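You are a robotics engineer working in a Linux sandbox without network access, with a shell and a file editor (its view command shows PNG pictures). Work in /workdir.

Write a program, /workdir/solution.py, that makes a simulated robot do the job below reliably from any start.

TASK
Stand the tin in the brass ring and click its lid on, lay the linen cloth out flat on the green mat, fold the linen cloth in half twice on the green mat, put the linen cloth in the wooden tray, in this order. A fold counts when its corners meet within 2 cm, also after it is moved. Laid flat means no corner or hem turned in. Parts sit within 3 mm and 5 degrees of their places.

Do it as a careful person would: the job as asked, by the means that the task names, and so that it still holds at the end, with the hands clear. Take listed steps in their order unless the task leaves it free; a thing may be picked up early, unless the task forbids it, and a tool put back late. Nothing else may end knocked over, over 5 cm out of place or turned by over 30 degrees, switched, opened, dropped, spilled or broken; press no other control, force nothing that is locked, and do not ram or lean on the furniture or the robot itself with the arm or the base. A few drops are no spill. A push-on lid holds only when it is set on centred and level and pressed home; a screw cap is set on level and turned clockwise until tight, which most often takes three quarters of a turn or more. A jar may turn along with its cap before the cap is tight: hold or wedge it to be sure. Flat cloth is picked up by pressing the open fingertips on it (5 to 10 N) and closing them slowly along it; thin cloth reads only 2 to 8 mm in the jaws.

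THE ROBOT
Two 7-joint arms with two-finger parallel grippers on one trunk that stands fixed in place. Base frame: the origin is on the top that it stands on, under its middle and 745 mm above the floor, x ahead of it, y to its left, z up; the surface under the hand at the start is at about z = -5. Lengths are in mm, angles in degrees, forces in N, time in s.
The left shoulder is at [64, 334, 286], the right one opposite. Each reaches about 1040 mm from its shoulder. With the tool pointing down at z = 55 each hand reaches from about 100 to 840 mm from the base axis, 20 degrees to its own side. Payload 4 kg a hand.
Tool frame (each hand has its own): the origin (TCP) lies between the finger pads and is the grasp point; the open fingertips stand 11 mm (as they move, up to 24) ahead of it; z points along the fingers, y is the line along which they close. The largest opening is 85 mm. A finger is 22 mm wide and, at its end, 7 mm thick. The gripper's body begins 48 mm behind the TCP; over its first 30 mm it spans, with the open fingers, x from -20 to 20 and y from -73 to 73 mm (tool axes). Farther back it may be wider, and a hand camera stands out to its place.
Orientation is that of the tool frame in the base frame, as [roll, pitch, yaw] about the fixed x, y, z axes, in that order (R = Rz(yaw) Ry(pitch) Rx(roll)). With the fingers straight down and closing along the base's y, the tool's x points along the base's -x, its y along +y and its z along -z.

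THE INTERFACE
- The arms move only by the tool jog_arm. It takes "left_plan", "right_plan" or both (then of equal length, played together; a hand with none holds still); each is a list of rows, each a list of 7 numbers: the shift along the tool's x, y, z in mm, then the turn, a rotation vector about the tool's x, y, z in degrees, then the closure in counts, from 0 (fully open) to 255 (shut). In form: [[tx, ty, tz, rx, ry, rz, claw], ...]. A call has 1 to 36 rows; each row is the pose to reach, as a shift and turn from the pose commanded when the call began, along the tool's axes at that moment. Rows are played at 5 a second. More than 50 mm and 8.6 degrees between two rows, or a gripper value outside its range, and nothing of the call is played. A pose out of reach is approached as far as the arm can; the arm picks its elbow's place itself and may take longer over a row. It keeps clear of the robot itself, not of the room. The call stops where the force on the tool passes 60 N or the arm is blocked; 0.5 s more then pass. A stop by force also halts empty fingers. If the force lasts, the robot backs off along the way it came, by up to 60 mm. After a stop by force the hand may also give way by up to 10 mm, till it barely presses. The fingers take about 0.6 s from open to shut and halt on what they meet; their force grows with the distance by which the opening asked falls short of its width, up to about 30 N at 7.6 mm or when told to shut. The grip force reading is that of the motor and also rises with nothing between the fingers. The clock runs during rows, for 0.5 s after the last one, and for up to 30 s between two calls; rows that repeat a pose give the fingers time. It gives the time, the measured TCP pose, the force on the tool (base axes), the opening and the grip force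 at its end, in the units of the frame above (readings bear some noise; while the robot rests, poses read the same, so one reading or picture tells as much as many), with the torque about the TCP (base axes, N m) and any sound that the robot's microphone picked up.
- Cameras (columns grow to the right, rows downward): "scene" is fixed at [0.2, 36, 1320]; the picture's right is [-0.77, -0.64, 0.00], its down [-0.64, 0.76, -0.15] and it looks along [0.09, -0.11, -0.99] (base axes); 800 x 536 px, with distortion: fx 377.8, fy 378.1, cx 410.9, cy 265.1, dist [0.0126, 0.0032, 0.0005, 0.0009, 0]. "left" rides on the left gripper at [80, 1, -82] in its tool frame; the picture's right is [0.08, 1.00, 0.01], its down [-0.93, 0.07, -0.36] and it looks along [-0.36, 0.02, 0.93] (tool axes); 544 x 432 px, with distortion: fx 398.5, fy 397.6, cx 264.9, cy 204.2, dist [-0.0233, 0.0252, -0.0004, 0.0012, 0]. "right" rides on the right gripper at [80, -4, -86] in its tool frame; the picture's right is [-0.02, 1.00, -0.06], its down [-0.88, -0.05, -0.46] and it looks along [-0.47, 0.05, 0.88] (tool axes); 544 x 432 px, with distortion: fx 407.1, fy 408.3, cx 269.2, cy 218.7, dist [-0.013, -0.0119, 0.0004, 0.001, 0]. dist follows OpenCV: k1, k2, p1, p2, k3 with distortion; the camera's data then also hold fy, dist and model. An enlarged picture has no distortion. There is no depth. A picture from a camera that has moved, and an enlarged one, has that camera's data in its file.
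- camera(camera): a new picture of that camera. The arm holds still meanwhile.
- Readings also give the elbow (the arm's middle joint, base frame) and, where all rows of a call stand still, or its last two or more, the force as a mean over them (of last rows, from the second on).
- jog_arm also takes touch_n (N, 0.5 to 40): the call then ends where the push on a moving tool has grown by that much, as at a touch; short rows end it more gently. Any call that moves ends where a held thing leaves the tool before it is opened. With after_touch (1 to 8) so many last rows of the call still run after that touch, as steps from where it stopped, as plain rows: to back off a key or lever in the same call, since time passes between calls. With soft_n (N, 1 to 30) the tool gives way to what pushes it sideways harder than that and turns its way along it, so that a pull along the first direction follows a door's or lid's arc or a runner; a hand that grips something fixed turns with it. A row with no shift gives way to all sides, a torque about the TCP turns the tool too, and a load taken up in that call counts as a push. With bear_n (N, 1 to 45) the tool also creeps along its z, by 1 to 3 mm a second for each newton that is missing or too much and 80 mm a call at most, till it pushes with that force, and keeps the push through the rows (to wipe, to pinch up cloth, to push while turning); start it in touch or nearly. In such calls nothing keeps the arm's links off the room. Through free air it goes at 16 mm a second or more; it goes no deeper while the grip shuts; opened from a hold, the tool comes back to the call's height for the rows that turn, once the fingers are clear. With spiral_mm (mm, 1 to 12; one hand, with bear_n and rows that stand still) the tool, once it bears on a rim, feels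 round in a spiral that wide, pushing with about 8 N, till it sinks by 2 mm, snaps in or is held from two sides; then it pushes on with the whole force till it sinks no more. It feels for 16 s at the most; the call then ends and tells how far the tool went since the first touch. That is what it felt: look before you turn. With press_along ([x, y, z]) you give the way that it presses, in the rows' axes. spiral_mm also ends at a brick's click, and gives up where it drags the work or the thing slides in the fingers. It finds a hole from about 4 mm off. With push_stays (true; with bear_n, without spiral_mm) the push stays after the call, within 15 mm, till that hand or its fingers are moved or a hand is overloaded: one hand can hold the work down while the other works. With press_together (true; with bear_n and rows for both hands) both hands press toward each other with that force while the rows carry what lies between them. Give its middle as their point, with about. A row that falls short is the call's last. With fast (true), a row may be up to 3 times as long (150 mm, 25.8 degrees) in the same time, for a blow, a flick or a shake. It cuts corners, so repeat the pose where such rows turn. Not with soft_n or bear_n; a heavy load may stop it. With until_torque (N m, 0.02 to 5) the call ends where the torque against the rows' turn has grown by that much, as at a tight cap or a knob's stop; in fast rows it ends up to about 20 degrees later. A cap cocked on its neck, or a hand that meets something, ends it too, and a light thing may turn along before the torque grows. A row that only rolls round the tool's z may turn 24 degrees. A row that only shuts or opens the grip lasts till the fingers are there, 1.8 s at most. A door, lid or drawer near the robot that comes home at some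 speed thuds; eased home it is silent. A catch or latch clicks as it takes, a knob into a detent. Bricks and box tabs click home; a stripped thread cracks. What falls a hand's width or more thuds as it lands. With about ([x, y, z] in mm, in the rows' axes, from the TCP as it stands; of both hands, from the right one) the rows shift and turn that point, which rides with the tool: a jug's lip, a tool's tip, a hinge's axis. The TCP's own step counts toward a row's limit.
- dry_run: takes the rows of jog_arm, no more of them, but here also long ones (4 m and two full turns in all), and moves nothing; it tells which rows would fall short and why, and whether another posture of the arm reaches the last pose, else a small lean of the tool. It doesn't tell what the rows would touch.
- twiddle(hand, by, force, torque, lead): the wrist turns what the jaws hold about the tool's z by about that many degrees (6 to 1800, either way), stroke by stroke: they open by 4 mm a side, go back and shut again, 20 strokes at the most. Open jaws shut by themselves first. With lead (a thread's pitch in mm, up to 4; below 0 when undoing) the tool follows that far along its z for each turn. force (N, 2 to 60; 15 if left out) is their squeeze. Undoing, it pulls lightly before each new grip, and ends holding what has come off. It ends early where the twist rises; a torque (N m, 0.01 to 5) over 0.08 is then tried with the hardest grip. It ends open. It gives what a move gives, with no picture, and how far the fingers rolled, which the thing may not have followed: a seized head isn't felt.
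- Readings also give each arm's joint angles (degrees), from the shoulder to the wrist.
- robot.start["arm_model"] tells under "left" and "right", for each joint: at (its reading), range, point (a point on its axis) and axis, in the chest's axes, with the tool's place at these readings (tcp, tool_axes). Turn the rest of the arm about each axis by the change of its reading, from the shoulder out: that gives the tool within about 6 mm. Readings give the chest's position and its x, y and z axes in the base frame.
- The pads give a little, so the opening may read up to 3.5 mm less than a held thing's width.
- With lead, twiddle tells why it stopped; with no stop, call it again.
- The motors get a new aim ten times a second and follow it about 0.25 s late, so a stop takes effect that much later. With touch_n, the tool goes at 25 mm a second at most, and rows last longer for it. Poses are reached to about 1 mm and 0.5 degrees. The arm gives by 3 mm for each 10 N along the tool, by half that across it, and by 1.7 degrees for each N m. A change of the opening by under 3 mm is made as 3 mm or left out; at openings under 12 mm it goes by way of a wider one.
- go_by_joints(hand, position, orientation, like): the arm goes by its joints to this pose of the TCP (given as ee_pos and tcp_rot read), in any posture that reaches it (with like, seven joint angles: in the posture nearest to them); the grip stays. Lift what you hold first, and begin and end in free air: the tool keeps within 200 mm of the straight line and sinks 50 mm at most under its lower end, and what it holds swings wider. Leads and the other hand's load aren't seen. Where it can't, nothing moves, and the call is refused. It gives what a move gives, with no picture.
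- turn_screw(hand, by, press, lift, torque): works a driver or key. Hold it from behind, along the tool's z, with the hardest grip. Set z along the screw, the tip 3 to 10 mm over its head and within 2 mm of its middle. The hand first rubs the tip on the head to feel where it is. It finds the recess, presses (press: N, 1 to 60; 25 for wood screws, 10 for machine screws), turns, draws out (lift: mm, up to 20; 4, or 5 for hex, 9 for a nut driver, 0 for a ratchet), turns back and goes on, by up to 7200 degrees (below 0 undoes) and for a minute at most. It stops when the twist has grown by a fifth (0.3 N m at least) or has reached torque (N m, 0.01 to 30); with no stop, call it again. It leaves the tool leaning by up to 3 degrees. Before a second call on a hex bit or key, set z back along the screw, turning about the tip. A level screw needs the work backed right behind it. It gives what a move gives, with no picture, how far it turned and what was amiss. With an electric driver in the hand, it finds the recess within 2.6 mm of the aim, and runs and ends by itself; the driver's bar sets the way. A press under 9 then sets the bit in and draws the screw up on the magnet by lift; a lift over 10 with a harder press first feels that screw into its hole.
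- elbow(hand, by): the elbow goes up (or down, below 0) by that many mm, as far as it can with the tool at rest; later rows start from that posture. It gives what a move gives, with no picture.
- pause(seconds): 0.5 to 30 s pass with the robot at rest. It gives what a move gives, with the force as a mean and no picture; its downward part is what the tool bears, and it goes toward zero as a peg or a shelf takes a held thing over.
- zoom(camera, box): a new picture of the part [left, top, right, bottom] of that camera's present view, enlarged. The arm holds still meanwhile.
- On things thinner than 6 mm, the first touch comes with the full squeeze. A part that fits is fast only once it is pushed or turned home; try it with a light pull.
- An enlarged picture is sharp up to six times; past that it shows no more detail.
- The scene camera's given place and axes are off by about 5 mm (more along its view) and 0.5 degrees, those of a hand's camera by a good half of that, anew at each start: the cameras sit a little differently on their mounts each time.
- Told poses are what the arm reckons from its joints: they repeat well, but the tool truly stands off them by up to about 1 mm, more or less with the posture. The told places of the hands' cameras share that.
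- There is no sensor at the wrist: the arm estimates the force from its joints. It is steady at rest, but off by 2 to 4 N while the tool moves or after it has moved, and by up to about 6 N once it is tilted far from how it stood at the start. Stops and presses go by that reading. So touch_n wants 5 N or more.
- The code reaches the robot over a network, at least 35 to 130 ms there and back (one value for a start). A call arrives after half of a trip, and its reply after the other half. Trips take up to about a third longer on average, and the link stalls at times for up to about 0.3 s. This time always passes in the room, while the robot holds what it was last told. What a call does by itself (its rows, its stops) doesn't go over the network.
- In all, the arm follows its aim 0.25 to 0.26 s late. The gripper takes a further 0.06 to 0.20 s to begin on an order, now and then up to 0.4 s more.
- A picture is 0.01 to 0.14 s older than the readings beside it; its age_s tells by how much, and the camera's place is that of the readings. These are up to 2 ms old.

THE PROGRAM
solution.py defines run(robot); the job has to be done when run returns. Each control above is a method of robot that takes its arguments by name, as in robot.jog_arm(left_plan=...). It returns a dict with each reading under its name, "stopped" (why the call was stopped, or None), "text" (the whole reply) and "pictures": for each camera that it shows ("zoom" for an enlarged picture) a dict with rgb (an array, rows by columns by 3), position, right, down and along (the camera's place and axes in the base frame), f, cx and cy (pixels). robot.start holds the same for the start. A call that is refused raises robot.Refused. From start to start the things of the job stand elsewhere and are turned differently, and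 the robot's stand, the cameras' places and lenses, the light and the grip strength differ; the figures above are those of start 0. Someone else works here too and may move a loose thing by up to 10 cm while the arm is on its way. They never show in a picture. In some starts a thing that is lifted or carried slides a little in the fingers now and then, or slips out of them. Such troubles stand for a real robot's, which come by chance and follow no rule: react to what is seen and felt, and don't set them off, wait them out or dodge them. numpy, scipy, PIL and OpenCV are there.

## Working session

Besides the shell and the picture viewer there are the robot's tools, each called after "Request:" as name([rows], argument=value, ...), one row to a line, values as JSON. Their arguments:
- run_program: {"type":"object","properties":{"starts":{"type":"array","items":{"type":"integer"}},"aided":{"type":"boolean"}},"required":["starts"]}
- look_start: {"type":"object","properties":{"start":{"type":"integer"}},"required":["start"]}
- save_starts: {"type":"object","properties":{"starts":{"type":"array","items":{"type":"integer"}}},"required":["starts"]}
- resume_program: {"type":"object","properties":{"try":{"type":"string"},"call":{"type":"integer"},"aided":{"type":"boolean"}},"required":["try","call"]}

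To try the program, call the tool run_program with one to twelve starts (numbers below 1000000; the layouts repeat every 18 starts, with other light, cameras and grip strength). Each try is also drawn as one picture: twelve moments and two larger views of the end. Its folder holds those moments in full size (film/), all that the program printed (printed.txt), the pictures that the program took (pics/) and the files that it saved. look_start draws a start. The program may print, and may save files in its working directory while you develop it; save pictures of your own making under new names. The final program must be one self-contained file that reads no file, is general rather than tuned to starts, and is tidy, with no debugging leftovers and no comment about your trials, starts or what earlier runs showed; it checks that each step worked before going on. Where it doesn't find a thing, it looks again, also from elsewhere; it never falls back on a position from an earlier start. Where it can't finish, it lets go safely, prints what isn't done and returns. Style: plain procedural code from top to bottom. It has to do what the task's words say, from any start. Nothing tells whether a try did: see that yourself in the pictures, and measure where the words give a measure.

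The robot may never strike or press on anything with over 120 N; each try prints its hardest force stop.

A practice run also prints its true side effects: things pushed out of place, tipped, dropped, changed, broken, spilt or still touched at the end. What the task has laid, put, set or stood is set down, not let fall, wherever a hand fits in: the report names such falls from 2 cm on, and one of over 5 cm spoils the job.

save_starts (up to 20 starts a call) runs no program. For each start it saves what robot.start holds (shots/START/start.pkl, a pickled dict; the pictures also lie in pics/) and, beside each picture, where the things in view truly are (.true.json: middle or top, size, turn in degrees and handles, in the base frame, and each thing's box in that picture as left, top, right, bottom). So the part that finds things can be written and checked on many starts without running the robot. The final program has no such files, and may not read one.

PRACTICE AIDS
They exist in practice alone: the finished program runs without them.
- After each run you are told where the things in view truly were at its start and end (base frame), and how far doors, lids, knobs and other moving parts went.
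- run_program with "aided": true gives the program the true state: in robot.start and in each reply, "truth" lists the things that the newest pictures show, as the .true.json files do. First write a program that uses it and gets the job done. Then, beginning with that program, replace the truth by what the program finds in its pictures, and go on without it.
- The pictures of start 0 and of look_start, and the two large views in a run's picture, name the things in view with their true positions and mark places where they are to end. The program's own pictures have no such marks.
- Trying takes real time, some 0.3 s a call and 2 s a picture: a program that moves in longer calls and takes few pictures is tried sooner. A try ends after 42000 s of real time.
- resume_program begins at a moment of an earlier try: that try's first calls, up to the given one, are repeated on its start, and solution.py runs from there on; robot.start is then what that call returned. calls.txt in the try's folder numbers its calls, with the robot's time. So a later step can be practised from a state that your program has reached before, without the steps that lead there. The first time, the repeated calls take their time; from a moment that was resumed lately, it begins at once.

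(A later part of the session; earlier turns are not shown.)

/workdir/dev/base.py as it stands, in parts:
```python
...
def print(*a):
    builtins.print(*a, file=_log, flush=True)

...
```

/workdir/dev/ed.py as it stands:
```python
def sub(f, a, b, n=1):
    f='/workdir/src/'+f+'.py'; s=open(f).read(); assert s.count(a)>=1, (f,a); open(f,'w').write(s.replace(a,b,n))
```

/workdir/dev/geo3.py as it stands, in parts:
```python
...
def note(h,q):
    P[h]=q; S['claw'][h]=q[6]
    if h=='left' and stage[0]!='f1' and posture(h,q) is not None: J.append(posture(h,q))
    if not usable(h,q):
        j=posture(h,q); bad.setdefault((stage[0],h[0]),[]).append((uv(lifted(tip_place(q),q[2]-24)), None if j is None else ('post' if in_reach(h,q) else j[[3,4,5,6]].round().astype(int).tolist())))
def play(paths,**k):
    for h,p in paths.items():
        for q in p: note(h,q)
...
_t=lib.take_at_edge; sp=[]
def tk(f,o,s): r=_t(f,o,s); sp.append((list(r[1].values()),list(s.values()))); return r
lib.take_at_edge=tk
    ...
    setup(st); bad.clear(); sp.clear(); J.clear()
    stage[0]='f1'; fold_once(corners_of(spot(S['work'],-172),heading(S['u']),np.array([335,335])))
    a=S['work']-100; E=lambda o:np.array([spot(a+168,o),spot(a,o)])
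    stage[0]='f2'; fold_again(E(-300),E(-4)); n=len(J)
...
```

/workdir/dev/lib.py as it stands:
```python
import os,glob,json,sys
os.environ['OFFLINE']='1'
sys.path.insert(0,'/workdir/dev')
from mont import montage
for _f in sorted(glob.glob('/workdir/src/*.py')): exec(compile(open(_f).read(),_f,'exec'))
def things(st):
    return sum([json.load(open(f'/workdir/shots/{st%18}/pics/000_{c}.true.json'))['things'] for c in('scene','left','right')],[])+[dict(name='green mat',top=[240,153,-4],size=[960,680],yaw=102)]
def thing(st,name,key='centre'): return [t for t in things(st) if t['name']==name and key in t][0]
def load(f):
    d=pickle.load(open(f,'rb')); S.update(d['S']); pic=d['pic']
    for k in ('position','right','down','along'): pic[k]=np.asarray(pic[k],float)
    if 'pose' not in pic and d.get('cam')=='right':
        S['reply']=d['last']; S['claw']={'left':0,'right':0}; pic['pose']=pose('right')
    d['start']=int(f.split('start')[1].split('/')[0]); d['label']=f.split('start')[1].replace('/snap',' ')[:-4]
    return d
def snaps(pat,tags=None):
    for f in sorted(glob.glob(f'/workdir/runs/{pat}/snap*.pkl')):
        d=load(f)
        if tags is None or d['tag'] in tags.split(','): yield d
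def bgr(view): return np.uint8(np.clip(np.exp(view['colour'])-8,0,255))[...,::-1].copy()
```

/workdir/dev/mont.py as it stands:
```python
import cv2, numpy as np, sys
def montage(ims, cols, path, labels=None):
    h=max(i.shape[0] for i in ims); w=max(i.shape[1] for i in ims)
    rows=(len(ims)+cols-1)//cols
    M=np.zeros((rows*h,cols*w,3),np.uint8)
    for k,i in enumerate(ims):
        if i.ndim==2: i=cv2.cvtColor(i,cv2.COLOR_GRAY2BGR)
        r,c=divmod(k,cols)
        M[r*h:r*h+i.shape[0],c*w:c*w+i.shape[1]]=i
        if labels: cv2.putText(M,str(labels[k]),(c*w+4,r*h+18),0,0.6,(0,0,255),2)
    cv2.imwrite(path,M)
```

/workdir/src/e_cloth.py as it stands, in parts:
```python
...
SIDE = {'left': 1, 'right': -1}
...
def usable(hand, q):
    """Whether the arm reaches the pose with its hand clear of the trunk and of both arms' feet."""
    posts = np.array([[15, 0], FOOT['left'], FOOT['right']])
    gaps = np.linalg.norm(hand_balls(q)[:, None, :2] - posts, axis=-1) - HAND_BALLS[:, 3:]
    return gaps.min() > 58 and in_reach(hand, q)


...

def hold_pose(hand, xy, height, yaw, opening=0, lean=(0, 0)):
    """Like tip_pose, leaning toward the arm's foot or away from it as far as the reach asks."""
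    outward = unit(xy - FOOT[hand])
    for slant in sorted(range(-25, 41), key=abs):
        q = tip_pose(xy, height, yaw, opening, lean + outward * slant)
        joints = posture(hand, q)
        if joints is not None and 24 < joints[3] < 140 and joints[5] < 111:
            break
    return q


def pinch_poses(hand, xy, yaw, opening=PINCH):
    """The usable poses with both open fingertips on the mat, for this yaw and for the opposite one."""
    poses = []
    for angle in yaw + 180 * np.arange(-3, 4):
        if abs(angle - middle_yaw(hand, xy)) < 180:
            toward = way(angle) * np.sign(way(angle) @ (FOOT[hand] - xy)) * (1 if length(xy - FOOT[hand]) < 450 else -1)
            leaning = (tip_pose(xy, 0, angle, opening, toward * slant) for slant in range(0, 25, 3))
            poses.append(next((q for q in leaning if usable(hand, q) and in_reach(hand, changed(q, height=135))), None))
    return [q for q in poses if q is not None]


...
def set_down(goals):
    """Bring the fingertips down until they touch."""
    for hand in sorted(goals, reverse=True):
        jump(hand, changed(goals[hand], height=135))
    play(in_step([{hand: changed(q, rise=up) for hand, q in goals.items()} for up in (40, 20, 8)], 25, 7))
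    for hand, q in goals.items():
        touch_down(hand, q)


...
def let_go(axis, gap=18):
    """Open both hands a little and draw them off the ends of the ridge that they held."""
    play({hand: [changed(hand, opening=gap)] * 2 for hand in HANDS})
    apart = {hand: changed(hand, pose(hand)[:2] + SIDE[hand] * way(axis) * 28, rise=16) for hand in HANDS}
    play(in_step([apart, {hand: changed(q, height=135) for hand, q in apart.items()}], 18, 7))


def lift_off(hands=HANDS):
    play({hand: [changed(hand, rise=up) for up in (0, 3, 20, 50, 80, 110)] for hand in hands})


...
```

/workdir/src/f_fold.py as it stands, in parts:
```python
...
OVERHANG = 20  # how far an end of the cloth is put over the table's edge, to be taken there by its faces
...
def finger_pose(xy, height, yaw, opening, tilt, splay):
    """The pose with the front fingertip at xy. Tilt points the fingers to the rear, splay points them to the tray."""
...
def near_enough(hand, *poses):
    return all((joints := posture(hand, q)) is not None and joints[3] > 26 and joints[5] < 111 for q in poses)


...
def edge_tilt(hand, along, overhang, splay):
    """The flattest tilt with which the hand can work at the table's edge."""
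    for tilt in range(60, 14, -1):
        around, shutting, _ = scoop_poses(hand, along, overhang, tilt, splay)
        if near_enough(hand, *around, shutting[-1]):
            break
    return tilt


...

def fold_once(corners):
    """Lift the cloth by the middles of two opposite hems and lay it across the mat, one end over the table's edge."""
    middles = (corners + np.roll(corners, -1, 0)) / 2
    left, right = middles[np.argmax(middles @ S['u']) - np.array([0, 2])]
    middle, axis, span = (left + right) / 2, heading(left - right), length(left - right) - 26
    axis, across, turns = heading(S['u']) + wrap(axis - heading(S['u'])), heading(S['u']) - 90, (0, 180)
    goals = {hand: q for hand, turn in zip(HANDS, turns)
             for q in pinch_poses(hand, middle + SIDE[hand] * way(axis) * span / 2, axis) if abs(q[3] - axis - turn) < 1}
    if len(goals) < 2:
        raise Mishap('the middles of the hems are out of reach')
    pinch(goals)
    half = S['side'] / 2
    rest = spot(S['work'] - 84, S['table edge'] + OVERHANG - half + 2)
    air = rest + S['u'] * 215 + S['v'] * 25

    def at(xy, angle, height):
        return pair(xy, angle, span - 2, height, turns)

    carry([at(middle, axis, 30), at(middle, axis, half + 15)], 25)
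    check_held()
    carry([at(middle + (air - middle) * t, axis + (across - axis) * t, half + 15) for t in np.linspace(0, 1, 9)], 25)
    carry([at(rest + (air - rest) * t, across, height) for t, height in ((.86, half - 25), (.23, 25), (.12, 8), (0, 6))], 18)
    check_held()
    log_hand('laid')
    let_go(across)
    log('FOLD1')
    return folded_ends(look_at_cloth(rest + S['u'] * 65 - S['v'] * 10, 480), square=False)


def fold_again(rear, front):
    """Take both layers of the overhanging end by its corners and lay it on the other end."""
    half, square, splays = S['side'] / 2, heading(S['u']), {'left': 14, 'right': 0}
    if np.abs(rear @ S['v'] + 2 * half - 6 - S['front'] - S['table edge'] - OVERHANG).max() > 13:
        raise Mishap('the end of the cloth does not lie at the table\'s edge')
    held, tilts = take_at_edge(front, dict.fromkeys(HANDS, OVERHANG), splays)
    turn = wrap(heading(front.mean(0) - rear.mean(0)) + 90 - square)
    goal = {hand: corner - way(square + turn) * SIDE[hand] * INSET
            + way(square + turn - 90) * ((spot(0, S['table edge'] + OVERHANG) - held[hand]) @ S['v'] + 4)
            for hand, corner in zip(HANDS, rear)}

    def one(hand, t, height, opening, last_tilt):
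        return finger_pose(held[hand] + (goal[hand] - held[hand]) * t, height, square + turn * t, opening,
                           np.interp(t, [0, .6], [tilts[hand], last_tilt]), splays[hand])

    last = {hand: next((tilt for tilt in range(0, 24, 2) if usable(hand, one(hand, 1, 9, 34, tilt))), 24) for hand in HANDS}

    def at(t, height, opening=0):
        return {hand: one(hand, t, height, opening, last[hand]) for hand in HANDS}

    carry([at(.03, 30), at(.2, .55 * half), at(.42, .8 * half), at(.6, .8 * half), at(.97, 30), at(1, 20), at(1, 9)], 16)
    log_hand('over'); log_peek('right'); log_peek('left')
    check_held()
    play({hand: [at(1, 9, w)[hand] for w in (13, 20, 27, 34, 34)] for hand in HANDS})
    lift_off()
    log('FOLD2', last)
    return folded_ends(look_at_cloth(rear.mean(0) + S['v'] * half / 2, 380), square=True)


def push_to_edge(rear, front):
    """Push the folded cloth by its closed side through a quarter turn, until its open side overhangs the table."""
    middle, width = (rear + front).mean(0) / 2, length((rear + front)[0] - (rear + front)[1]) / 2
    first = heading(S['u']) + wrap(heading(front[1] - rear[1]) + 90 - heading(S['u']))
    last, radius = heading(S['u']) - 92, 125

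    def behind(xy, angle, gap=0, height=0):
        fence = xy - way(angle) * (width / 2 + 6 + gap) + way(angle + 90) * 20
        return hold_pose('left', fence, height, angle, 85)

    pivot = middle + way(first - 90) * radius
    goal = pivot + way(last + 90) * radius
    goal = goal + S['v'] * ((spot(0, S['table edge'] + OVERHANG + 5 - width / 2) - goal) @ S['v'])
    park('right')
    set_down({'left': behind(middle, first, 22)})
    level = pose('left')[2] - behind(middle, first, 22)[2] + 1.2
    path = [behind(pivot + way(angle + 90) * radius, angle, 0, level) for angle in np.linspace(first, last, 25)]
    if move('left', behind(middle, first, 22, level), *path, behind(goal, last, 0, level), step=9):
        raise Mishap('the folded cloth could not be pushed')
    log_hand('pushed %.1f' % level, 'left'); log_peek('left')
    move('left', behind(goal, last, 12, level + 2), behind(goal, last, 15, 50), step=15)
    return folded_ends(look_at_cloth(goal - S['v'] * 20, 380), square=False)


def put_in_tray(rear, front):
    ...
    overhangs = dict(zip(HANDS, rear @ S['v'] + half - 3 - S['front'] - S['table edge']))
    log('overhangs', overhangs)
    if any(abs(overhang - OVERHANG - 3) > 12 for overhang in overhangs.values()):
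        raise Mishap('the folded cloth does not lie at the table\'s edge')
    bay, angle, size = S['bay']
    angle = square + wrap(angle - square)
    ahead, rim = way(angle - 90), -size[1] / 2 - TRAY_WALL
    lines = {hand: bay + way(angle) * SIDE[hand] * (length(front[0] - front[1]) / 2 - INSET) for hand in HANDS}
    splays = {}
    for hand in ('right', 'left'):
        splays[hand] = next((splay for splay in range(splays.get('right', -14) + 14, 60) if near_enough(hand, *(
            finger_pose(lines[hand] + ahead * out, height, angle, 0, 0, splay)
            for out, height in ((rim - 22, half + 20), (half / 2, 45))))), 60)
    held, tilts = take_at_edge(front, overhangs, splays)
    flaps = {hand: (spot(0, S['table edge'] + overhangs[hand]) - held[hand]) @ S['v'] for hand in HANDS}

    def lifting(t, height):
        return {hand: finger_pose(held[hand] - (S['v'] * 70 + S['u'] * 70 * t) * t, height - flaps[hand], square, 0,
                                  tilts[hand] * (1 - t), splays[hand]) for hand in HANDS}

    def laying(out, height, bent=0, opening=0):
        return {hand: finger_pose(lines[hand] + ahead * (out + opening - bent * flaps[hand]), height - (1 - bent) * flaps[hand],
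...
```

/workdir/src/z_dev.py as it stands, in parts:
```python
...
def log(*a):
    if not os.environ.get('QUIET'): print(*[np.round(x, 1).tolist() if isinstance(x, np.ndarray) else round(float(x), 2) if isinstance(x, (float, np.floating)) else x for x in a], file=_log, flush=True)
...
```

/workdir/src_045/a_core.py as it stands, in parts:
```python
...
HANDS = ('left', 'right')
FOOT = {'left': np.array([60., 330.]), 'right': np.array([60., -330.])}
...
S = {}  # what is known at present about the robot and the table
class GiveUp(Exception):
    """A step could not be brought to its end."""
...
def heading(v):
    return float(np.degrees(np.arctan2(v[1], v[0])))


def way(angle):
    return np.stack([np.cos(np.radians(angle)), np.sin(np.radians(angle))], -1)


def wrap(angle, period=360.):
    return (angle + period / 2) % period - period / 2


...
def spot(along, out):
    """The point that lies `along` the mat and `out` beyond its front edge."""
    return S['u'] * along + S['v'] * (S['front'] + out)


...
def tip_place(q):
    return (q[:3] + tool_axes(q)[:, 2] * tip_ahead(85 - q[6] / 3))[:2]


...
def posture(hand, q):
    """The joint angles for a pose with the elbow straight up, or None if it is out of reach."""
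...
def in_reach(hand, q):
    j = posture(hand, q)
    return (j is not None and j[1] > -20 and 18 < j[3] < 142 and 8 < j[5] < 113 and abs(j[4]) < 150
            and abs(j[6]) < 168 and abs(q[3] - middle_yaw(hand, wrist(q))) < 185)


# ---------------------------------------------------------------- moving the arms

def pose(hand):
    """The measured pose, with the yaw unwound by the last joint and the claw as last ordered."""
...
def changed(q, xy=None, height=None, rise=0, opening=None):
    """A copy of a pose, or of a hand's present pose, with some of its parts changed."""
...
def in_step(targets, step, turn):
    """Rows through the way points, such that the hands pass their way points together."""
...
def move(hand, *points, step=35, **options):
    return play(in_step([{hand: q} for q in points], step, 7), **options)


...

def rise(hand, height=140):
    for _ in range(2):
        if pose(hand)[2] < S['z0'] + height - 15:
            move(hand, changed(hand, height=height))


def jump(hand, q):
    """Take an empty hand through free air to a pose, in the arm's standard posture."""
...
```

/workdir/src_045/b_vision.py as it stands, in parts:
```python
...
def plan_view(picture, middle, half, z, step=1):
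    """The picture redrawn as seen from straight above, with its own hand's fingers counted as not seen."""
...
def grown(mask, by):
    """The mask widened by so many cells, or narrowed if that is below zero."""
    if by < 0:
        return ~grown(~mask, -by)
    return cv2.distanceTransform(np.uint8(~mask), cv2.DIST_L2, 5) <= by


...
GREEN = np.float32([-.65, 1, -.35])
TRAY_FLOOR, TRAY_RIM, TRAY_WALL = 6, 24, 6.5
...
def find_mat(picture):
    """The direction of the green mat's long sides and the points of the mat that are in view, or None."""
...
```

View /workdir/out/m1.png

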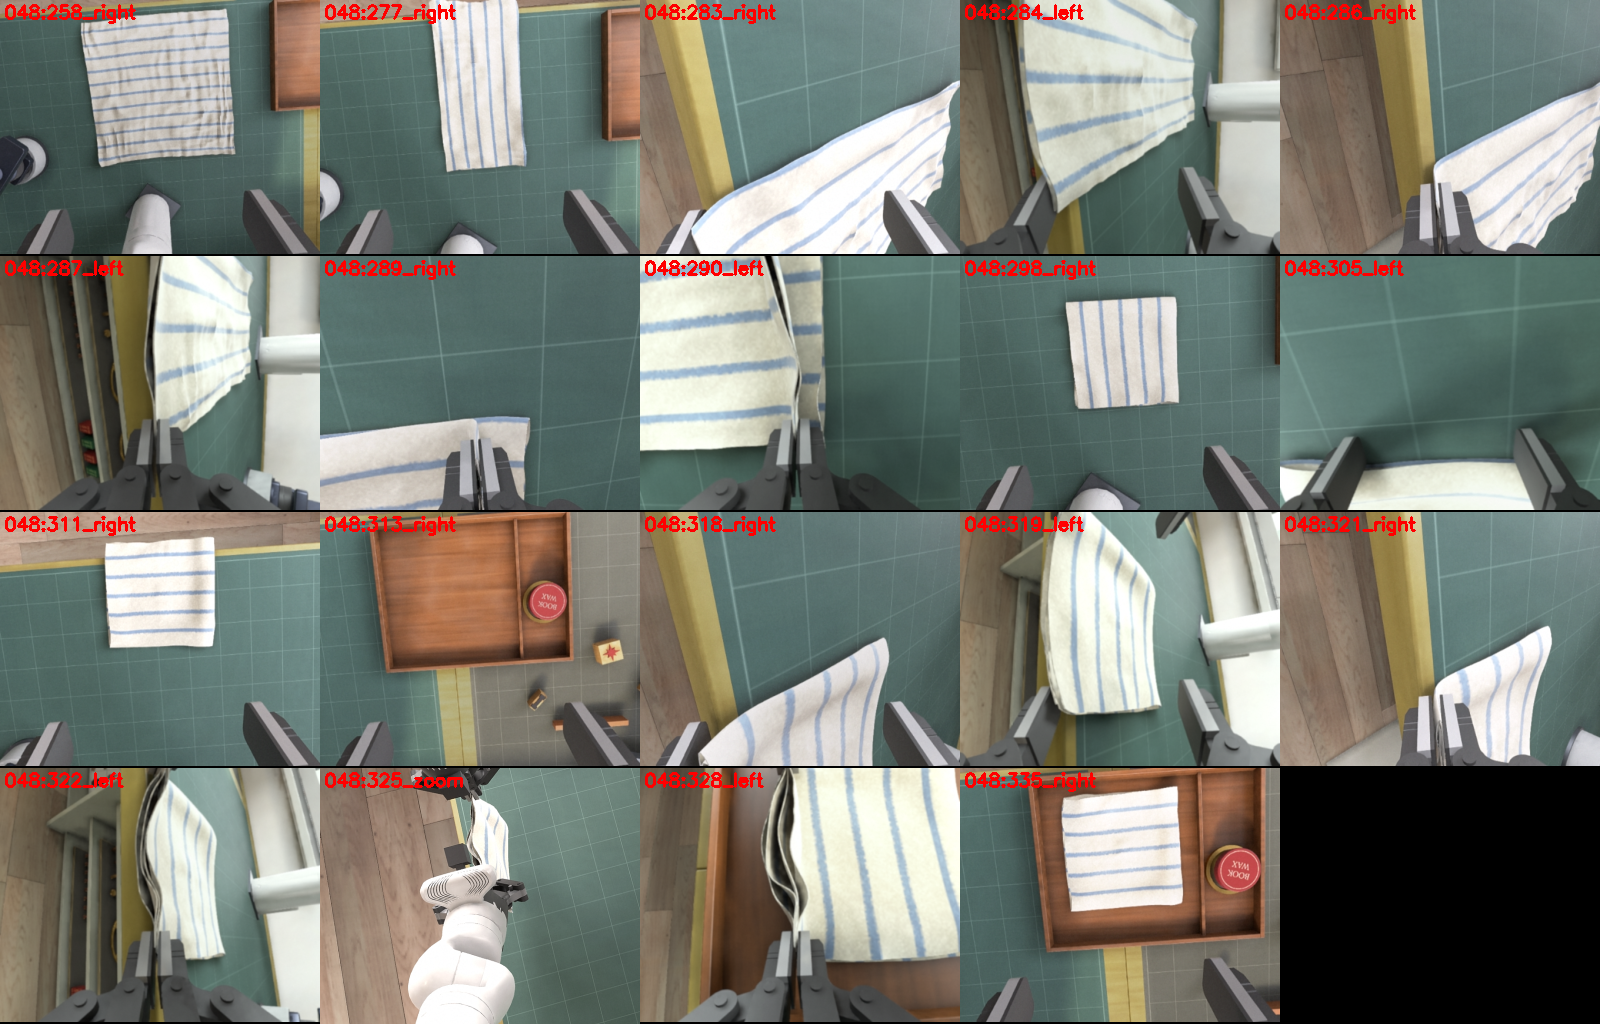

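```bash
cd /workdir; cp -r src src_048; ls runs/045_start58/pics | head -8; head -5 runs/045_start58/log.txt; ls runs/*/pics/*scene.png | wc -l; ls shots; cat > dev/m1.py <<'E'
from lib import *
from PIL import Image
def pic(f):
    d=json.load(open(f[:-4]+'.json')); d['rgb']=np.array(Image.open(f).convert('RGB'))
    for k in ('position','right','down','along'): d[k]=np.array(d[k],float)
    return d
if __name__=='__main__':
  fs=[f for f in sorted(glob.glob('/workdir/runs/*/pics/00[1-4]_scene.png')) if int(f.split('/')[3][:3])>=20]
  S['z0']=0; ims=[]
  for f in fs:
    st=int(f.split('start')[1].split('/')[0]); p=pic(f); r=find_mat(p)
    m=thing(st,'green mat','top'); u,v=way(m['yaw']),way(m['yaw']-90); c=np.array(m['top'][:2])
    if r is None: print(st,None); continue
    a,pts=r; V=way(wrap(a+90,180)); U=way(heading(V)+90)
    print(f.split('/')[3],st%18,round(wrap(a-m['yaw'],180),1),(np.percentile(pts@V,[.3,99.7])-c@v-[-340,340]).round(),(np.percentile(pts@U,[.3,99.7])-c@u-[-480,480]).round(), end=' | ')
E
cat runs/045_start58/pics/00?_scene.json | head -c 600; cd dev; python3 m1.py
```

```text
000_left.json
000_left.png
000_right.json
000_right.png
000_scene.json
000_scene.png
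002_scene.json
002_scene.png
mat 129.5 559.78 -1041.37 -6.5
  snap 1  call 10 t 26.1
    round ring 0.0
  snap 2  call 12 t 28.9
    round ring 0.51
234
0
1
10
11
12
13
14
15
16
17
2
3
4
5
6
7
8
9
{"position": [158.8, -117.7, 1338.1], "right": [0.6254, -0.7801, 0.0193], "down": [-0.7803, -0.625, 0.0236], "along": [-0.0064, -0.0298, -0.9995], "f": 586.8, "cx": 416.0, "cy": 258.7, "fy": 588.0, "dist": [0.0755, -0.0135, -0.0016, -0.0, 0], "model": "radial", "age_s": 0.035}{"position": [158.8, -117.7, 1338.1], "right": [0.6254, -0.7801, 0.0193], "down": [-0.7803, -0.625, 0.0236], "along": [-0.0064, -0.0298, -0.9995], "f": 586.8, "cx": 416.0, "cy": 258.7, "fy": 588.0, "dist": [0.0755, -0.0135, -0.0016, -0.0, 0], "model": "radial", "age_s": 0.053}021_start0 0 0.0 [26.  7.] [50.  3.] | 021_start17 17 1.0 [19.  3.] [ 19. -15.] | 021_start6 6 0.5 [26.  3.] [26.  0.] | 023_start0 0 0.0 [26.  7.] [50.  3.] | 023_start10 10 0.5 [ -6. -20.] [ 10. -11.] | 023_start16 16 0.0 [ -3. -18.] [13. -6.] | 023_start17 17 1.0 [19.  3.] [ 19. -15.] | 023_start2 2 0.0 [16. -3.] [  7. -18.] | 023_start3 3 -0.5 [ 7. -4.] [  8. -11.] | 023_start4 4 0.0 [ -1. -13.] [ 7. -7.] | 023_start5 5 0.5 [17.  6.] [ 7. -8.] | 023_start7 7 0.5 [11. -0.] [47. -1.] | 023_start9 9 0.5 [13.  3.] [14. -2.] | 026_start36 0 -0.5 [11. -5.] [30. -9.] | 026_start37 1 0.0 [ 6. -9.] [13. -5.] | 026_start38 2 0.5 [17. -2.] [27.  0.] | 026_start39 3 0.0 [ 6. -9.] [33.  7.] | 026_start40 4 0.0 [13. -7.] [ -4. -29.] | 026_start41 5 0.0 [  9. -14.] [ 14. -17.] | 026_start42 6 1.0 [ -7. -17.] [  1. -13.] | 026_start43 7 -0.5 [  1. -17.] [ 18. -13.] | 026_start44 8 0.0 [ 6. -9.] [23. -7.] | 026_start45 9 0.0 [11. -2.] [24.  4.] | 026_start46 10 0.0 [ 3. -5.] [9. 0.] | 026_start48 12 -0.5 [20.  1.] [ -5. -27.] | 045_start47 11 0.5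 [  8. -12.] [ 24. -14.] | 045_start49 13 0.5 [ -2. -15.] [-123.   63.] | 045_start50 14 -0.5 [ -9. -23.] [12. -8.] | 045_start51 15 0.5 [10. -9.] [  9. -17.] | 045_start52 16 0.0 [20.  1.] [  5. -16.] | 045_start53 17 0.5 [26. 10.] [ 23. -16.] | 045_start57 3 0.0 [  2. -12.] [16. -5.] | 045_start58 4 0.5 [-86. 202.] [-380.  212.] | 045_start60 6 1.0 [  8. -16.] [23. -3.] | 045_start63 9 0.5 [14. -3.] [20. -9.] | 045_start64 10 0.0 [ -6. -13.] [ 5. -8.] | 045_start66 12 0.0 [ 3. -8.] [10. -6.] | 
```

```bash
cd /workdir; ls dev/m1.py src_048 | head -3; cd dev; cat mont.py; cat > m2.py <<'E'
from m1 import *
ims=[]
S['z0']=0
for st in (58,49,50):
    p=pic(f'/workdir/runs/045_start{st}/pics/002_scene.png')
    view = plan_view(p, np.array([150., -50.]), 900, 0, 3)
    g=view['colour'][...,1]-view['colour'][...,0]; G=view['colour']@GREEN
    ims+= [cv2.resize(i,(400,400)) for i in (bgr(view), cv2.cvtColor(np.uint8(np.clip(g*300+100,0,255)),cv2.COLOR_GRAY2BGR), cv2.cvtColor(np.uint8(np.clip(G*400+100,0,255)),cv2.COLOR_GRAY2BGR))]
    near = view['seen'] & (np.linalg.norm(view['grid'] - [150, -50], axis=-1) < 200)
    print(st,np.percentile(g[near],[20,40,60,80,90]),np.percentile(g[view['seen']],[20,45,60,70,80,90,95]))
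montage(ims,3,'/workdir/out/m1.png',['']*9)
E
python3 m2.py
```

```text
dev/m1.py

src_048:
import cv2, numpy as np, sys
def montage(ims, cols, path, labels=None):
    h=max(i.shape[0] for i in ims); w=max(i.shape[1] for i in ims)
    rows=(len(ims)+cols-1)//cols
    M=np.zeros((rows*h,cols*w,3),np.uint8)
    for k,i in enumerate(ims):
        if i.ndim==2: i=cv2.cvtColor(i,cv2.COLOR_GRAY2BGR)
        r,c=divmod(k,cols)
        M[r*h:r*h+i.shape[0],c*w:c*w+i.shape[1]]=i
        if labels: cv2.putText(M,str(labels[k]),(c*w+4,r*h+18),0,0.6,(0,0,255),2)
    cv2.imwrite(path,M)
58 [0.00475197 0.0096837  0.01333189 0.01787558 0.02137213] [-0.28954725 -0.19832089 -0.16820378 -0.03682342  0.00397301  0.01195078
  0.01664128]
49 [-0.06406679  0.01052971  0.01500435  0.0189806   0.02166929] [-0.34905376 -0.29935064 -0.190026   -0.17599106 -0.11728296  0.01042366
  0.02031612]
50 [0.17850971 0.18303604 0.18616667 0.18940134 0.19160652] [-0.15560827 -0.05527482 -0.03727255 -0.01796598  0.02183905  0.18295355
  0.19005599]
```

View /workdir/out/m1.png

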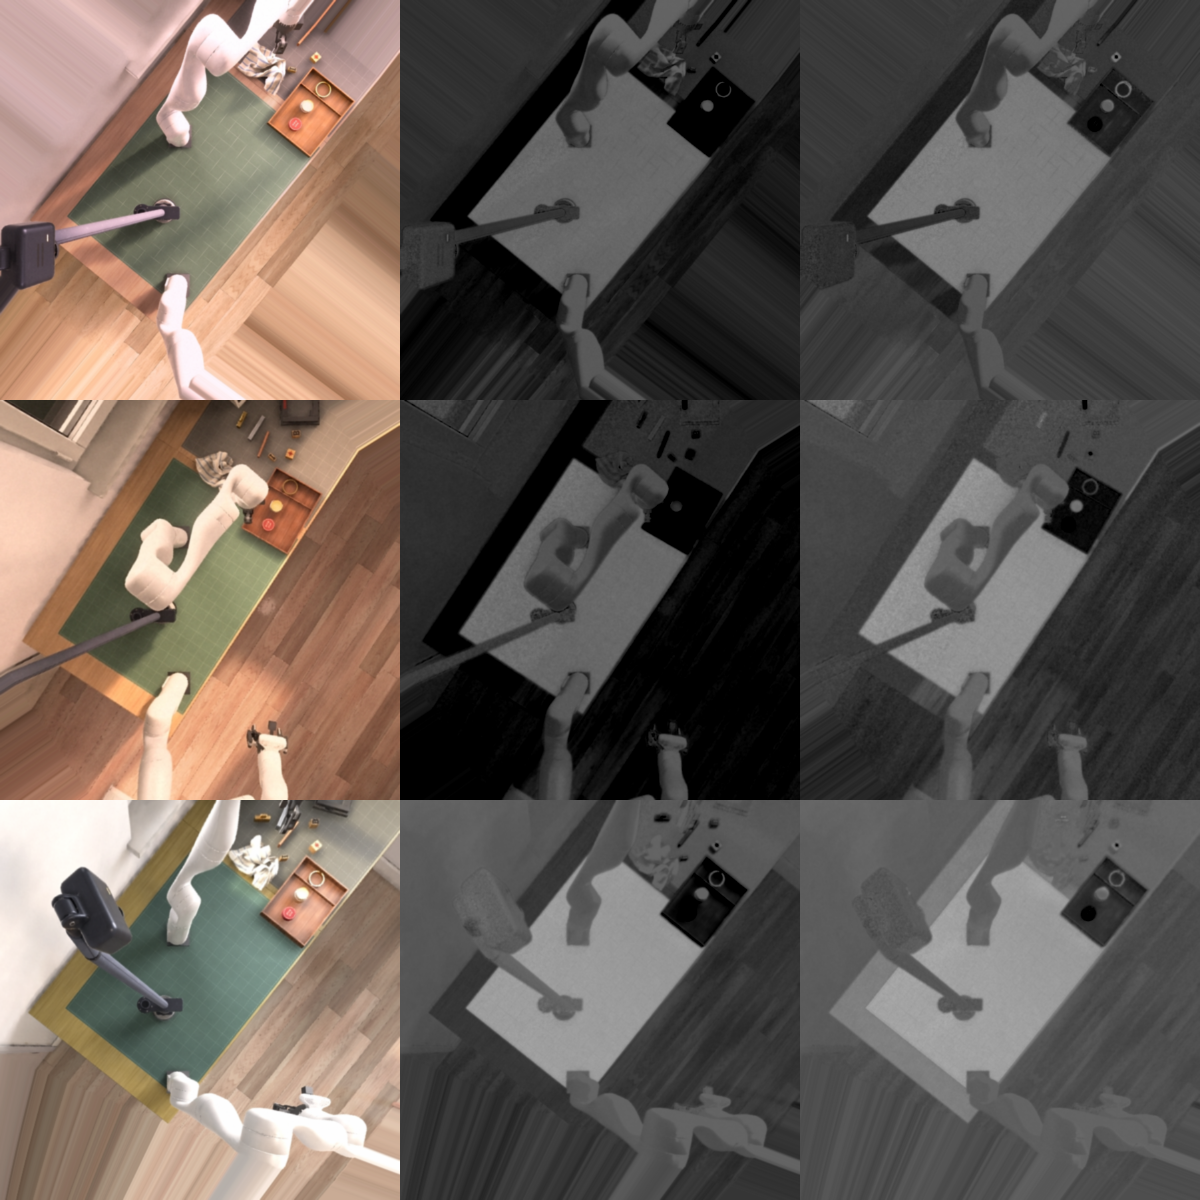

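```bash
cd /workdir/dev; python3 - <<'E'
from ed import sub
sub('b_vision', "mask = grown(grown(view['seen'] & (green > .4 * rest + .6 * mat), -4), 4)", "glaring = view['colour'].max(-1) > np.log(235)\n    mask = grown(grown(view['seen'] & ~glaring & (green > rest + share * (mat - rest)), -4), 4)")
sub('b_vision', 'def find_mat(picture):', 'def find_mat(picture, share):')
sub('b_vision', """    points = view['grid'][mask]
    return max(angle, angle + 90, key=lambda a: np.std(points @ way(a))), points
""", """    points = view['grid'][mask]
    angle = max(angle, angle + 90, key=lambda a: np.std(points @ way(a)))
    size = np.ptp(np.percentile(points @ way(np.array([angle, angle + 90])).T, [.3, 99.7], axis=0), axis=0)
    return (angle, points) if np.abs(size / MAT_SIZE - .98).max() < .07 else None
""")
sub('b_vision', "TRAY_FLOOR, TRAY_RIM, TRAY_WALL = 6", "MAT_SIZE = np.array([960, 680])\nTRAY_FLOOR, TRAY_RIM, TRAY_WALL = 6")
sub('c_tin', """    found = find_mat(S['robot'].camera(camera='scene')['pictures']['scene'])
    if found is None:
        jump('right', np.array([520., -330, 300, 180, 0, 0, 0]))
        found = find_mat(S['robot'].camera(camera='scene')['pictures']['scene'])
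    if found is None:
        raise GiveUp('the green mat was not found')
""", """    for aside in (0, 25, -25):
        picture = S['robot'].camera(camera='scene')['pictures']['scene']
        found = find_mat(picture, .6) or find_mat(picture, .8) or find_mat(picture, .4)
        if found:
            break
        jump('right', np.array([*FOOT['right'] + way(aside) * 460, 300, 180 + aside, 0, 0, 0]))
    else:
        raise GiveUp('the green mat was not found')
""")
E
cat > m2.py <<'E'
from m1 import *
fs=sorted(glob.glob('/workdir/runs/*/pics/00[0-4]_scene.png'))+sorted(glob.glob('/workdir/shots/*/pics/000_scene.png'))
S['z0']=0; seen=set(); E=[]
for f in fs:
    st=int(f.split('start')[1].split('/')[0]) if 'start' in f else int(f.split('/')[3]); key=(st,'000' in os.path.basename(f))
    if key in seen: continue
    seen.add(key); p=pic(f); rs=[find_mat(p,s) for s in (.6,.8,.4)]; r=rs[0] or rs[1] or rs[2]
    m=thing(st,'green mat','top'); u,v=way(m['yaw']),way(m['yaw']-90); c=np.array(m['top'][:2])
    if r is None: print(key,None); continue
    a,pts=r; V=way(wrap(a+90,180)); U=way(heading(V)+90)
    e=np.r_[wrap(a-m['yaw'],180),np.percentile(pts@V,[.3,99.7])-c@v-[-340,340],np.percentile(pts@U,[.3,99.7])-c@u-[-480,480]]; E.append(e)
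    if rs[0] is None or abs(e[2])>20 or abs(e[3])>40 or abs(e[0])>1: print(key,[x is not None for x in rs],e.round(1))
print(len(E),np.mean(E,0).round(1),np.std(E,0).round(1))
print({tuple(thing(s,'green mat','top')['size']) for s in range(18)})
E
python3 m2.py
```

```text
(0, True) [True, True, True] [ 0.  26.1  6.6 48.1  3.4]
(0, False) [True, True, True] [ 0.  26.2  7.1 49.6  3.2]
(10, True) [True, True, False] [  0.5  -6.2 -20.1  10.  -11.2]
(4, True) [False, False, True] [  0.   -3.5 -36.    9.2  -4.9]
(10, False) [True, True, False] [  0.5  -6.2 -20.2  10.1 -11.3]
(7, True) [True, True, True] [ 0.5 10.7 -8.6 49.  -1.3]
(7, False) [True, True, True] [ 0.  11.  -8.1 45.6 -1.3]
(11, True) [True, False, True] [  0.5   2.6 -56.   15.6  -8.3]
(11, False) [True, False, True] [  0.5   2.6 -56.   15.7  -8.3]
(4, False) [False, False, True] [  0.   -3.4 -34.    9.4  -4.8]
(21, True) None
(22, True) [True, True, True] [ -0.5   0.5 -20.8   5.5  -6.3]
(42, True) [True, True, True] [  1.   -7.1 -22.3   0.5 -12.8]
(43, True) [True, True, True] [  0.    0.4 -27.5  17.1 -11.6]
(50, True) [True, True, True] [ -0.5  -8.8 -22.6  11.6  -7.8]
(50, False) [True, True, True] [ -0.5  -8.8 -22.5  11.6  -7.8]
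(66, True) [True, True, True] [  0.    3.  -24.2   8.8  -5.6]
94 [  0.2   8.6 -10.7  15.6  -8.9] [ 0.4  9.3 11.1 11.2  8.4]
{(960.0, 680.0)}
```

```bash
cd /workdir/dev; python3 - <<'E'
from ed import sub
sub('b_vision', "glaring = view['colour'].max(-1) > np.log(235)", "glaring = view['colour'][..., 0] > np.log(252)")
E
python3 m2.py | awk '{print}' | tail -12; python3 - <<'E'
from m1 import *
S['z0']=0
ims=[cv2.resize(bgr(plan_view(pic(glob.glob(f'/workdir/runs/*_start{st}/pics/000_scene.png')[0]), np.array([150., -50.]), 900, 0, 3)),(400,400)) for st in (4,11,21)]
montage(ims,3,'/workdir/out/m1.png',['']*3)
E
```

```text
(11, True) [True, False, True] [  0.5   2.6 -56.   15.6  -8.3]
(11, False) [True, False, True] [  0.5   2.6 -56.   15.7  -8.3]
(4, False) [False, False, True] [  0.   -3.4 -34.1   3.8  -4.8]
(21, True) None
(22, True) [True, True, True] [ -0.5   0.5 -20.8   5.5  -6.3]
(42, True) [True, True, True] [  1.   -7.1 -22.3   0.5 -12.8]
(43, True) [True, True, True] [  0.    0.4 -27.5  17.1 -11.6]
(50, True) [True, True, True] [ -0.5  -8.8 -22.6  11.6  -7.8]
(50, False) [True, True, True] [ -0.5  -8.8 -22.5  11.6  -7.8]
(66, True) [True, True, True] [  0.    3.  -24.2   8.8  -5.6]
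94 [  0.2   8.6 -10.2  15.5  -9. ] [ 0.4  9.3 11.2 11.3  8.4]
{(960.0, 680.0)}
```

View /workdir/out/m1.png

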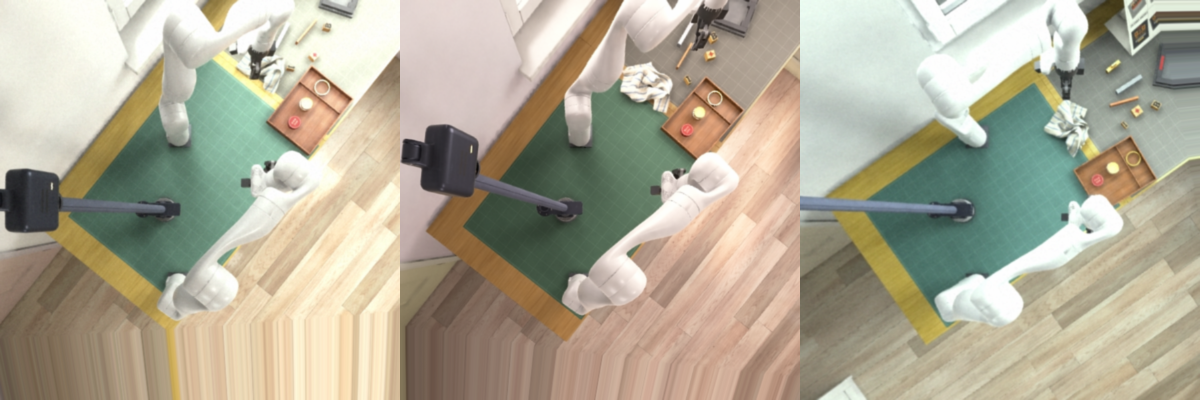

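```bash
cd /workdir/dev; python3 - <<'E'
from ed import sub
import re
# hold_pose moves to the core, raised() is built on it
s=open('/workdir/src/e_cloth.py').read()
a=s.index('def hold_pose'); b=s.index('def pinch_poses')
hp=s[a:b]; open('/workdir/src/e_cloth.py','w').write(s[:a]+s[b:])
sub('a_core', "# ---------------------------------------------------------------- moving the arms", hp+'''def raised(hand, q, height=115):
    """A pose within reach that has the fingertips straight above those of q."""
    return hold_pose(hand, tip_place(q), height, q[3], 85 - q[6] / 3, q[4:6])


# ---------------------------------------------------------------- moving the arms''')
sub('a_core', """def rise(hand, height=140):
    for _ in range(2):
        if pose(hand)[2] < S['z0'] + height - 15:
            move(hand, changed(hand, height=height))
""", """def rise(hand):
    for _ in range(2):
        if pose(hand)[2] < S['z0'] + 115:
            move(hand, raised(hand, pose(hand)))
""")
sub('e_cloth', "jump(hand, changed(goals[hand], height=135))", "jump(hand, raised(hand, goals[hand]))")
sub('e_cloth', "if usable(hand, q) and in_reach(hand, changed(q, height=135))), None))", "if usable(hand, q) and in_reach(hand, changed(q, rise=40))), None))")
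sub('e_cloth', "{hand: changed(q, height=135) for hand, q in apart.items()}", "{hand: raised(hand, q) for hand, q in apart.items()}")
sub('e_cloth', "apart = {hand: changed(hand, pose(hand)[:2] + SIDE[hand] * way(axis) * 28, rise=16) for hand in HANDS}",
 "apart = {hand: raised(hand, changed(hand, pose(hand)[:2] + SIDE[hand] * way(axis) * 28), pose(hand)[2] - S['z0'] - 8)\n             for hand in HANDS}")
sub('e_cloth', """    play({hand: [changed(hand, rise=up) for up in (0, 3, 20, 50, 80, 110)] for hand in hands})
""", """    play(in_step([{hand: changed(hand, rise=up) for hand in hands} for up in (0, 3, 20)]
                 + [{hand: raised(hand, pose(hand)) for hand in hands}], 32, 7))
""")
sub('f_fold', "for tilt in range(60, 14, -1):", "for tilt in range(60, 7, -1):")
sub('f_fold', "joints[3] > 26 and", "joints[3] > 22 and")
sub('f_fold', "def fold_once(corners):", '''def toward_right_foot(along):
    """How much (-1 to 1) the right hand's work at the table's edge should give way along the mat for its reach."""
    off = FOOT['right'] - spot(along, 0)
    return np.clip(off @ S['u'] / 120, -1, 1) * np.interp(-off @ S['v'], [560, 615], [0, 1])


def fold_once(corners):''')
sub('f_fold', "rest = spot(S['work'] - 84, S['table edge'] + OVERHANG - half + 2)", "rest = spot(S['work'] - 84 + 55 * toward_right_foot(S['work'] - 35), S['table edge'] + OVERHANG - half + 2)")
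sub('f_fold', """    half, square, splays = S['side'] / 2, heading(S['u']), {'left': 14, 'right': 0}
""", """    half, square, give = S['side'] / 2, heading(S['u']), toward_right_foot(front[1] @ S['u'])
    splays = {'left': 14 + 16 * abs(give), 'right': 10 * give}
""")
sub('f_fold', "last, radius = heading(S['u']) - 92, 125", "last, radius = heading(S['u']) - 89, 105")
sub('f_fold', """    splays = {}
    for hand in ('right', 'left'):
        splays[hand] = next((splay for splay in range(splays.get('right', -14) + 14, 60) if near_enough(hand, *(
            finger_pose(lines[hand] + ahead * out, height, angle, 0, 0, splay)
            for out, height in ((rim - 22, half + 20), (half / 2, 45))))), 60)
""", """    splays, last = {'right': min(16 * toward_right_foot(front[1] @ S['u']), 0)}, {'left': 25, 'right': 0}
    for hand in ('right', 'left'):
        splays.setdefault(hand, abs(splays['right']) + 14)
        while splays[hand] < 60 and not near_enough(hand, *(
                finger_pose(lines[hand] + ahead * out, height, angle, 0, last[hand], splays[hand])
                for out, height in ((rim - 22, half + 20), (half / 2, 45)))):
            splays[hand] += 1
""")
sub('f_fold', """        return {hand: finger_pose(held[hand] - (S['v'] * 70 + S['u'] * 70 * t) * t, height - flaps[hand], square, 0,
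                                  tilts[hand] * (1 - t), splays[hand]) for hand in HANDS}""",
"""        return {hand: finger_pose(held[hand] - (S['v'] * 70 + S['u'] * 90 * t) * t, height - flaps[hand], square, 0,
                                  tilts[hand] * (1 - t) + last[hand] * t, splays[hand]) for hand in HANDS}""")
s=open('geo3.py').read()
s=s.replace("stage[0]='f1'; fold_once(","stage[0]='f1'; g=fold_once(").replace("a=S['work']-100;","a=g@S['u']-81;").replace("list(s.values())","[round(s[h]) for h in HANDS]")
s=s.replace("    if not usable(h,q):","    if not usable(h,q) and not (posture(h,q) is not None and 141<posture(h,q)[3]<144):")
open('geo3.py','w').write(s)
E
python3 geo3.py; python3 geo3.py 1 | awk 'NR%4==0' | sed -n '4p;7p;15p;17p;18p'
```

```text
0 tilts,splays [([60, 25], [14, 0]), ([60, 27], [14, 0])] {('tr', 'l'): (12, ([-287, -275, 176], None))}
1 tilts,splays [([60, 30], [14, 0]), ([60, 30], [14, 0])] {}
2 tilts,splays [([60, 28], [14, 0]), ([60, 29], [18, 0])] {}
3 tilts,splays [([60, 16], [29, 9]), ([60, 16], [17, 3])] {('f1', 'l'): (2, ([154, -172, -13], [137, 0, 8, -18])), ('f2', 'r'): (4, ([-46, 12, 1], [14, 10, 99, -85])), ('f2', 'l'): (30, ([92, -272, 22], [155, -169, 56, 143])), ('pu', 'l'): (7, ([146, -155, -20], [136, 0, 7, 75])), ('tr', 'r'): (5, ([59, 14, 0], [11, 2, 102, -91]))}
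4 tilts,splays [([60, 33], [14, 0]), ([60, 35], [30, 0])] {('tr', 'l'): (7, ([-295, -278, 183], [3, 7, 73, -13]))}
5 tilts,splays [([60, 39], [14, 0]), ([60, 40], [29, 0])] {('tr', 'l'): (12, ([-301, -277, 177], None))}
6 tilts,splays [([60, 21], [23, 6]), ([60, 22], [28, 14])] {('tr', 'r'): (3, ([41, 14, 1], [15, 12, 105, -92]))}
7 tilts,splays [([60, 35], [14, 0]), ([60, 36], [14, 0])] {('tr', 'l'): (3, ([-249, -273, 188], [15, 5, 86, -20]))}
8 tilts,splays [([60, 42], [14, 0]), ([60, 42], [22, 0])] {('tr', 'l'): (12, ([-254, -275, 177], None))}
9 tilts,splays [([60, 34], [14, 0]), ([60, 35], [26, 0])] {('tr', 'l'): (3, ([-251, -273, 189], [15, 5, 72, -12]))}
10 tilts,splays [([60, 44], [14, 0]), ([60, 44], [14, 0])] {('tr', 'l'): (12, ([-263, -274, 176], None))}
11 tilts,splays [([60, 34], [14, 0]), ([60, 35], [20, 0])] {('tr', 'l'): (12, ([-251, -271, 177], None))}
12 tilts,splays [([60, 43], [14, 0]), ([60, 44], [19, 0])] {('tr', 'l'): (10, ([-236, -271, 177], None))}
13 tilts,splays [([60, 42], [14, 0]), ([60, 43], [22, 0])] {}
14 tilts,splays [([60, 38], [14, 0]), ([60, 39], [32, 0])] {('tr', 'l'): (10, ([-308, -280, 177], None))}
15 tilts,splays [([60, 23], [20, 4]), ([60, 24], [14, 0])] {('f2', 'r'): (1, ([-71, 11, -1], [17, 7, 104, -81])), ('tr', 'r'): (2, ([34, 12, -1], [17, 1, 105, -89])), ('tr', 'l'): (9, ([-280, -261, 183], None))}
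16 tilts,splays [([60, 37], [14, 0]), ([60, 38], [51, 0])] {('tr', 'l'): (7, ([-230, -201, 187], [78, -9, 3, 0]))}
17 tilts,splays [([35, 17], [25, -7]), ([54, 17], [43, -16])] {('f2', 'r'): (2, ([-140, 12, -2], [17, -8, 99, -95])), ('tr', 'r'): (5, ([-35, 13, -4], [12, -18, 98, -101]))}
     [[122, -32, 75, 90], [115, -40, 62, 99], [112, -38, 65, 97], [130, -43, 55, 73], [107, -21, 38, 11], [52, 7, 63, -24], [74, 3, 38, -9], [81, 2, 43, -7]]
     [[128, -45, 69, 99], [120, -56, 59, 112], [117, -52, 62, 108], [136, -62, 48, 88], [112, -40, 24, 33], [41, 6, 55, -14], [54, 0, 37, 0], [59, -5, 36, 9]]
     [[120, -63, 71, 93], [108, -68, 67, 102], [110, -68, 66, 103], [124, -73, 55, 95], [109, -56, 26, 51], [41, 5, 50, -16], [36, 2, 42, -4], [43, -1, 40, 2]]
     [[128, -81, 72, 113], [116, -89, 71, 125], [114, -86, 71, 121], [133, -109, 51, 124], [106, -135, 18, 127], [21, 16, 38, -20], [35, 4, 19, -5], [43, -12, 15, 14]]
     [[49, -49, 105, 69], [24, -51, 106, 65], [31, -50, 104, 68], [63, -49, 88, 81], [90, -57, 59, 91], [95, -62, 27, 86], [77, -66, 33, 100], [70, -58, 39, 94]]
```

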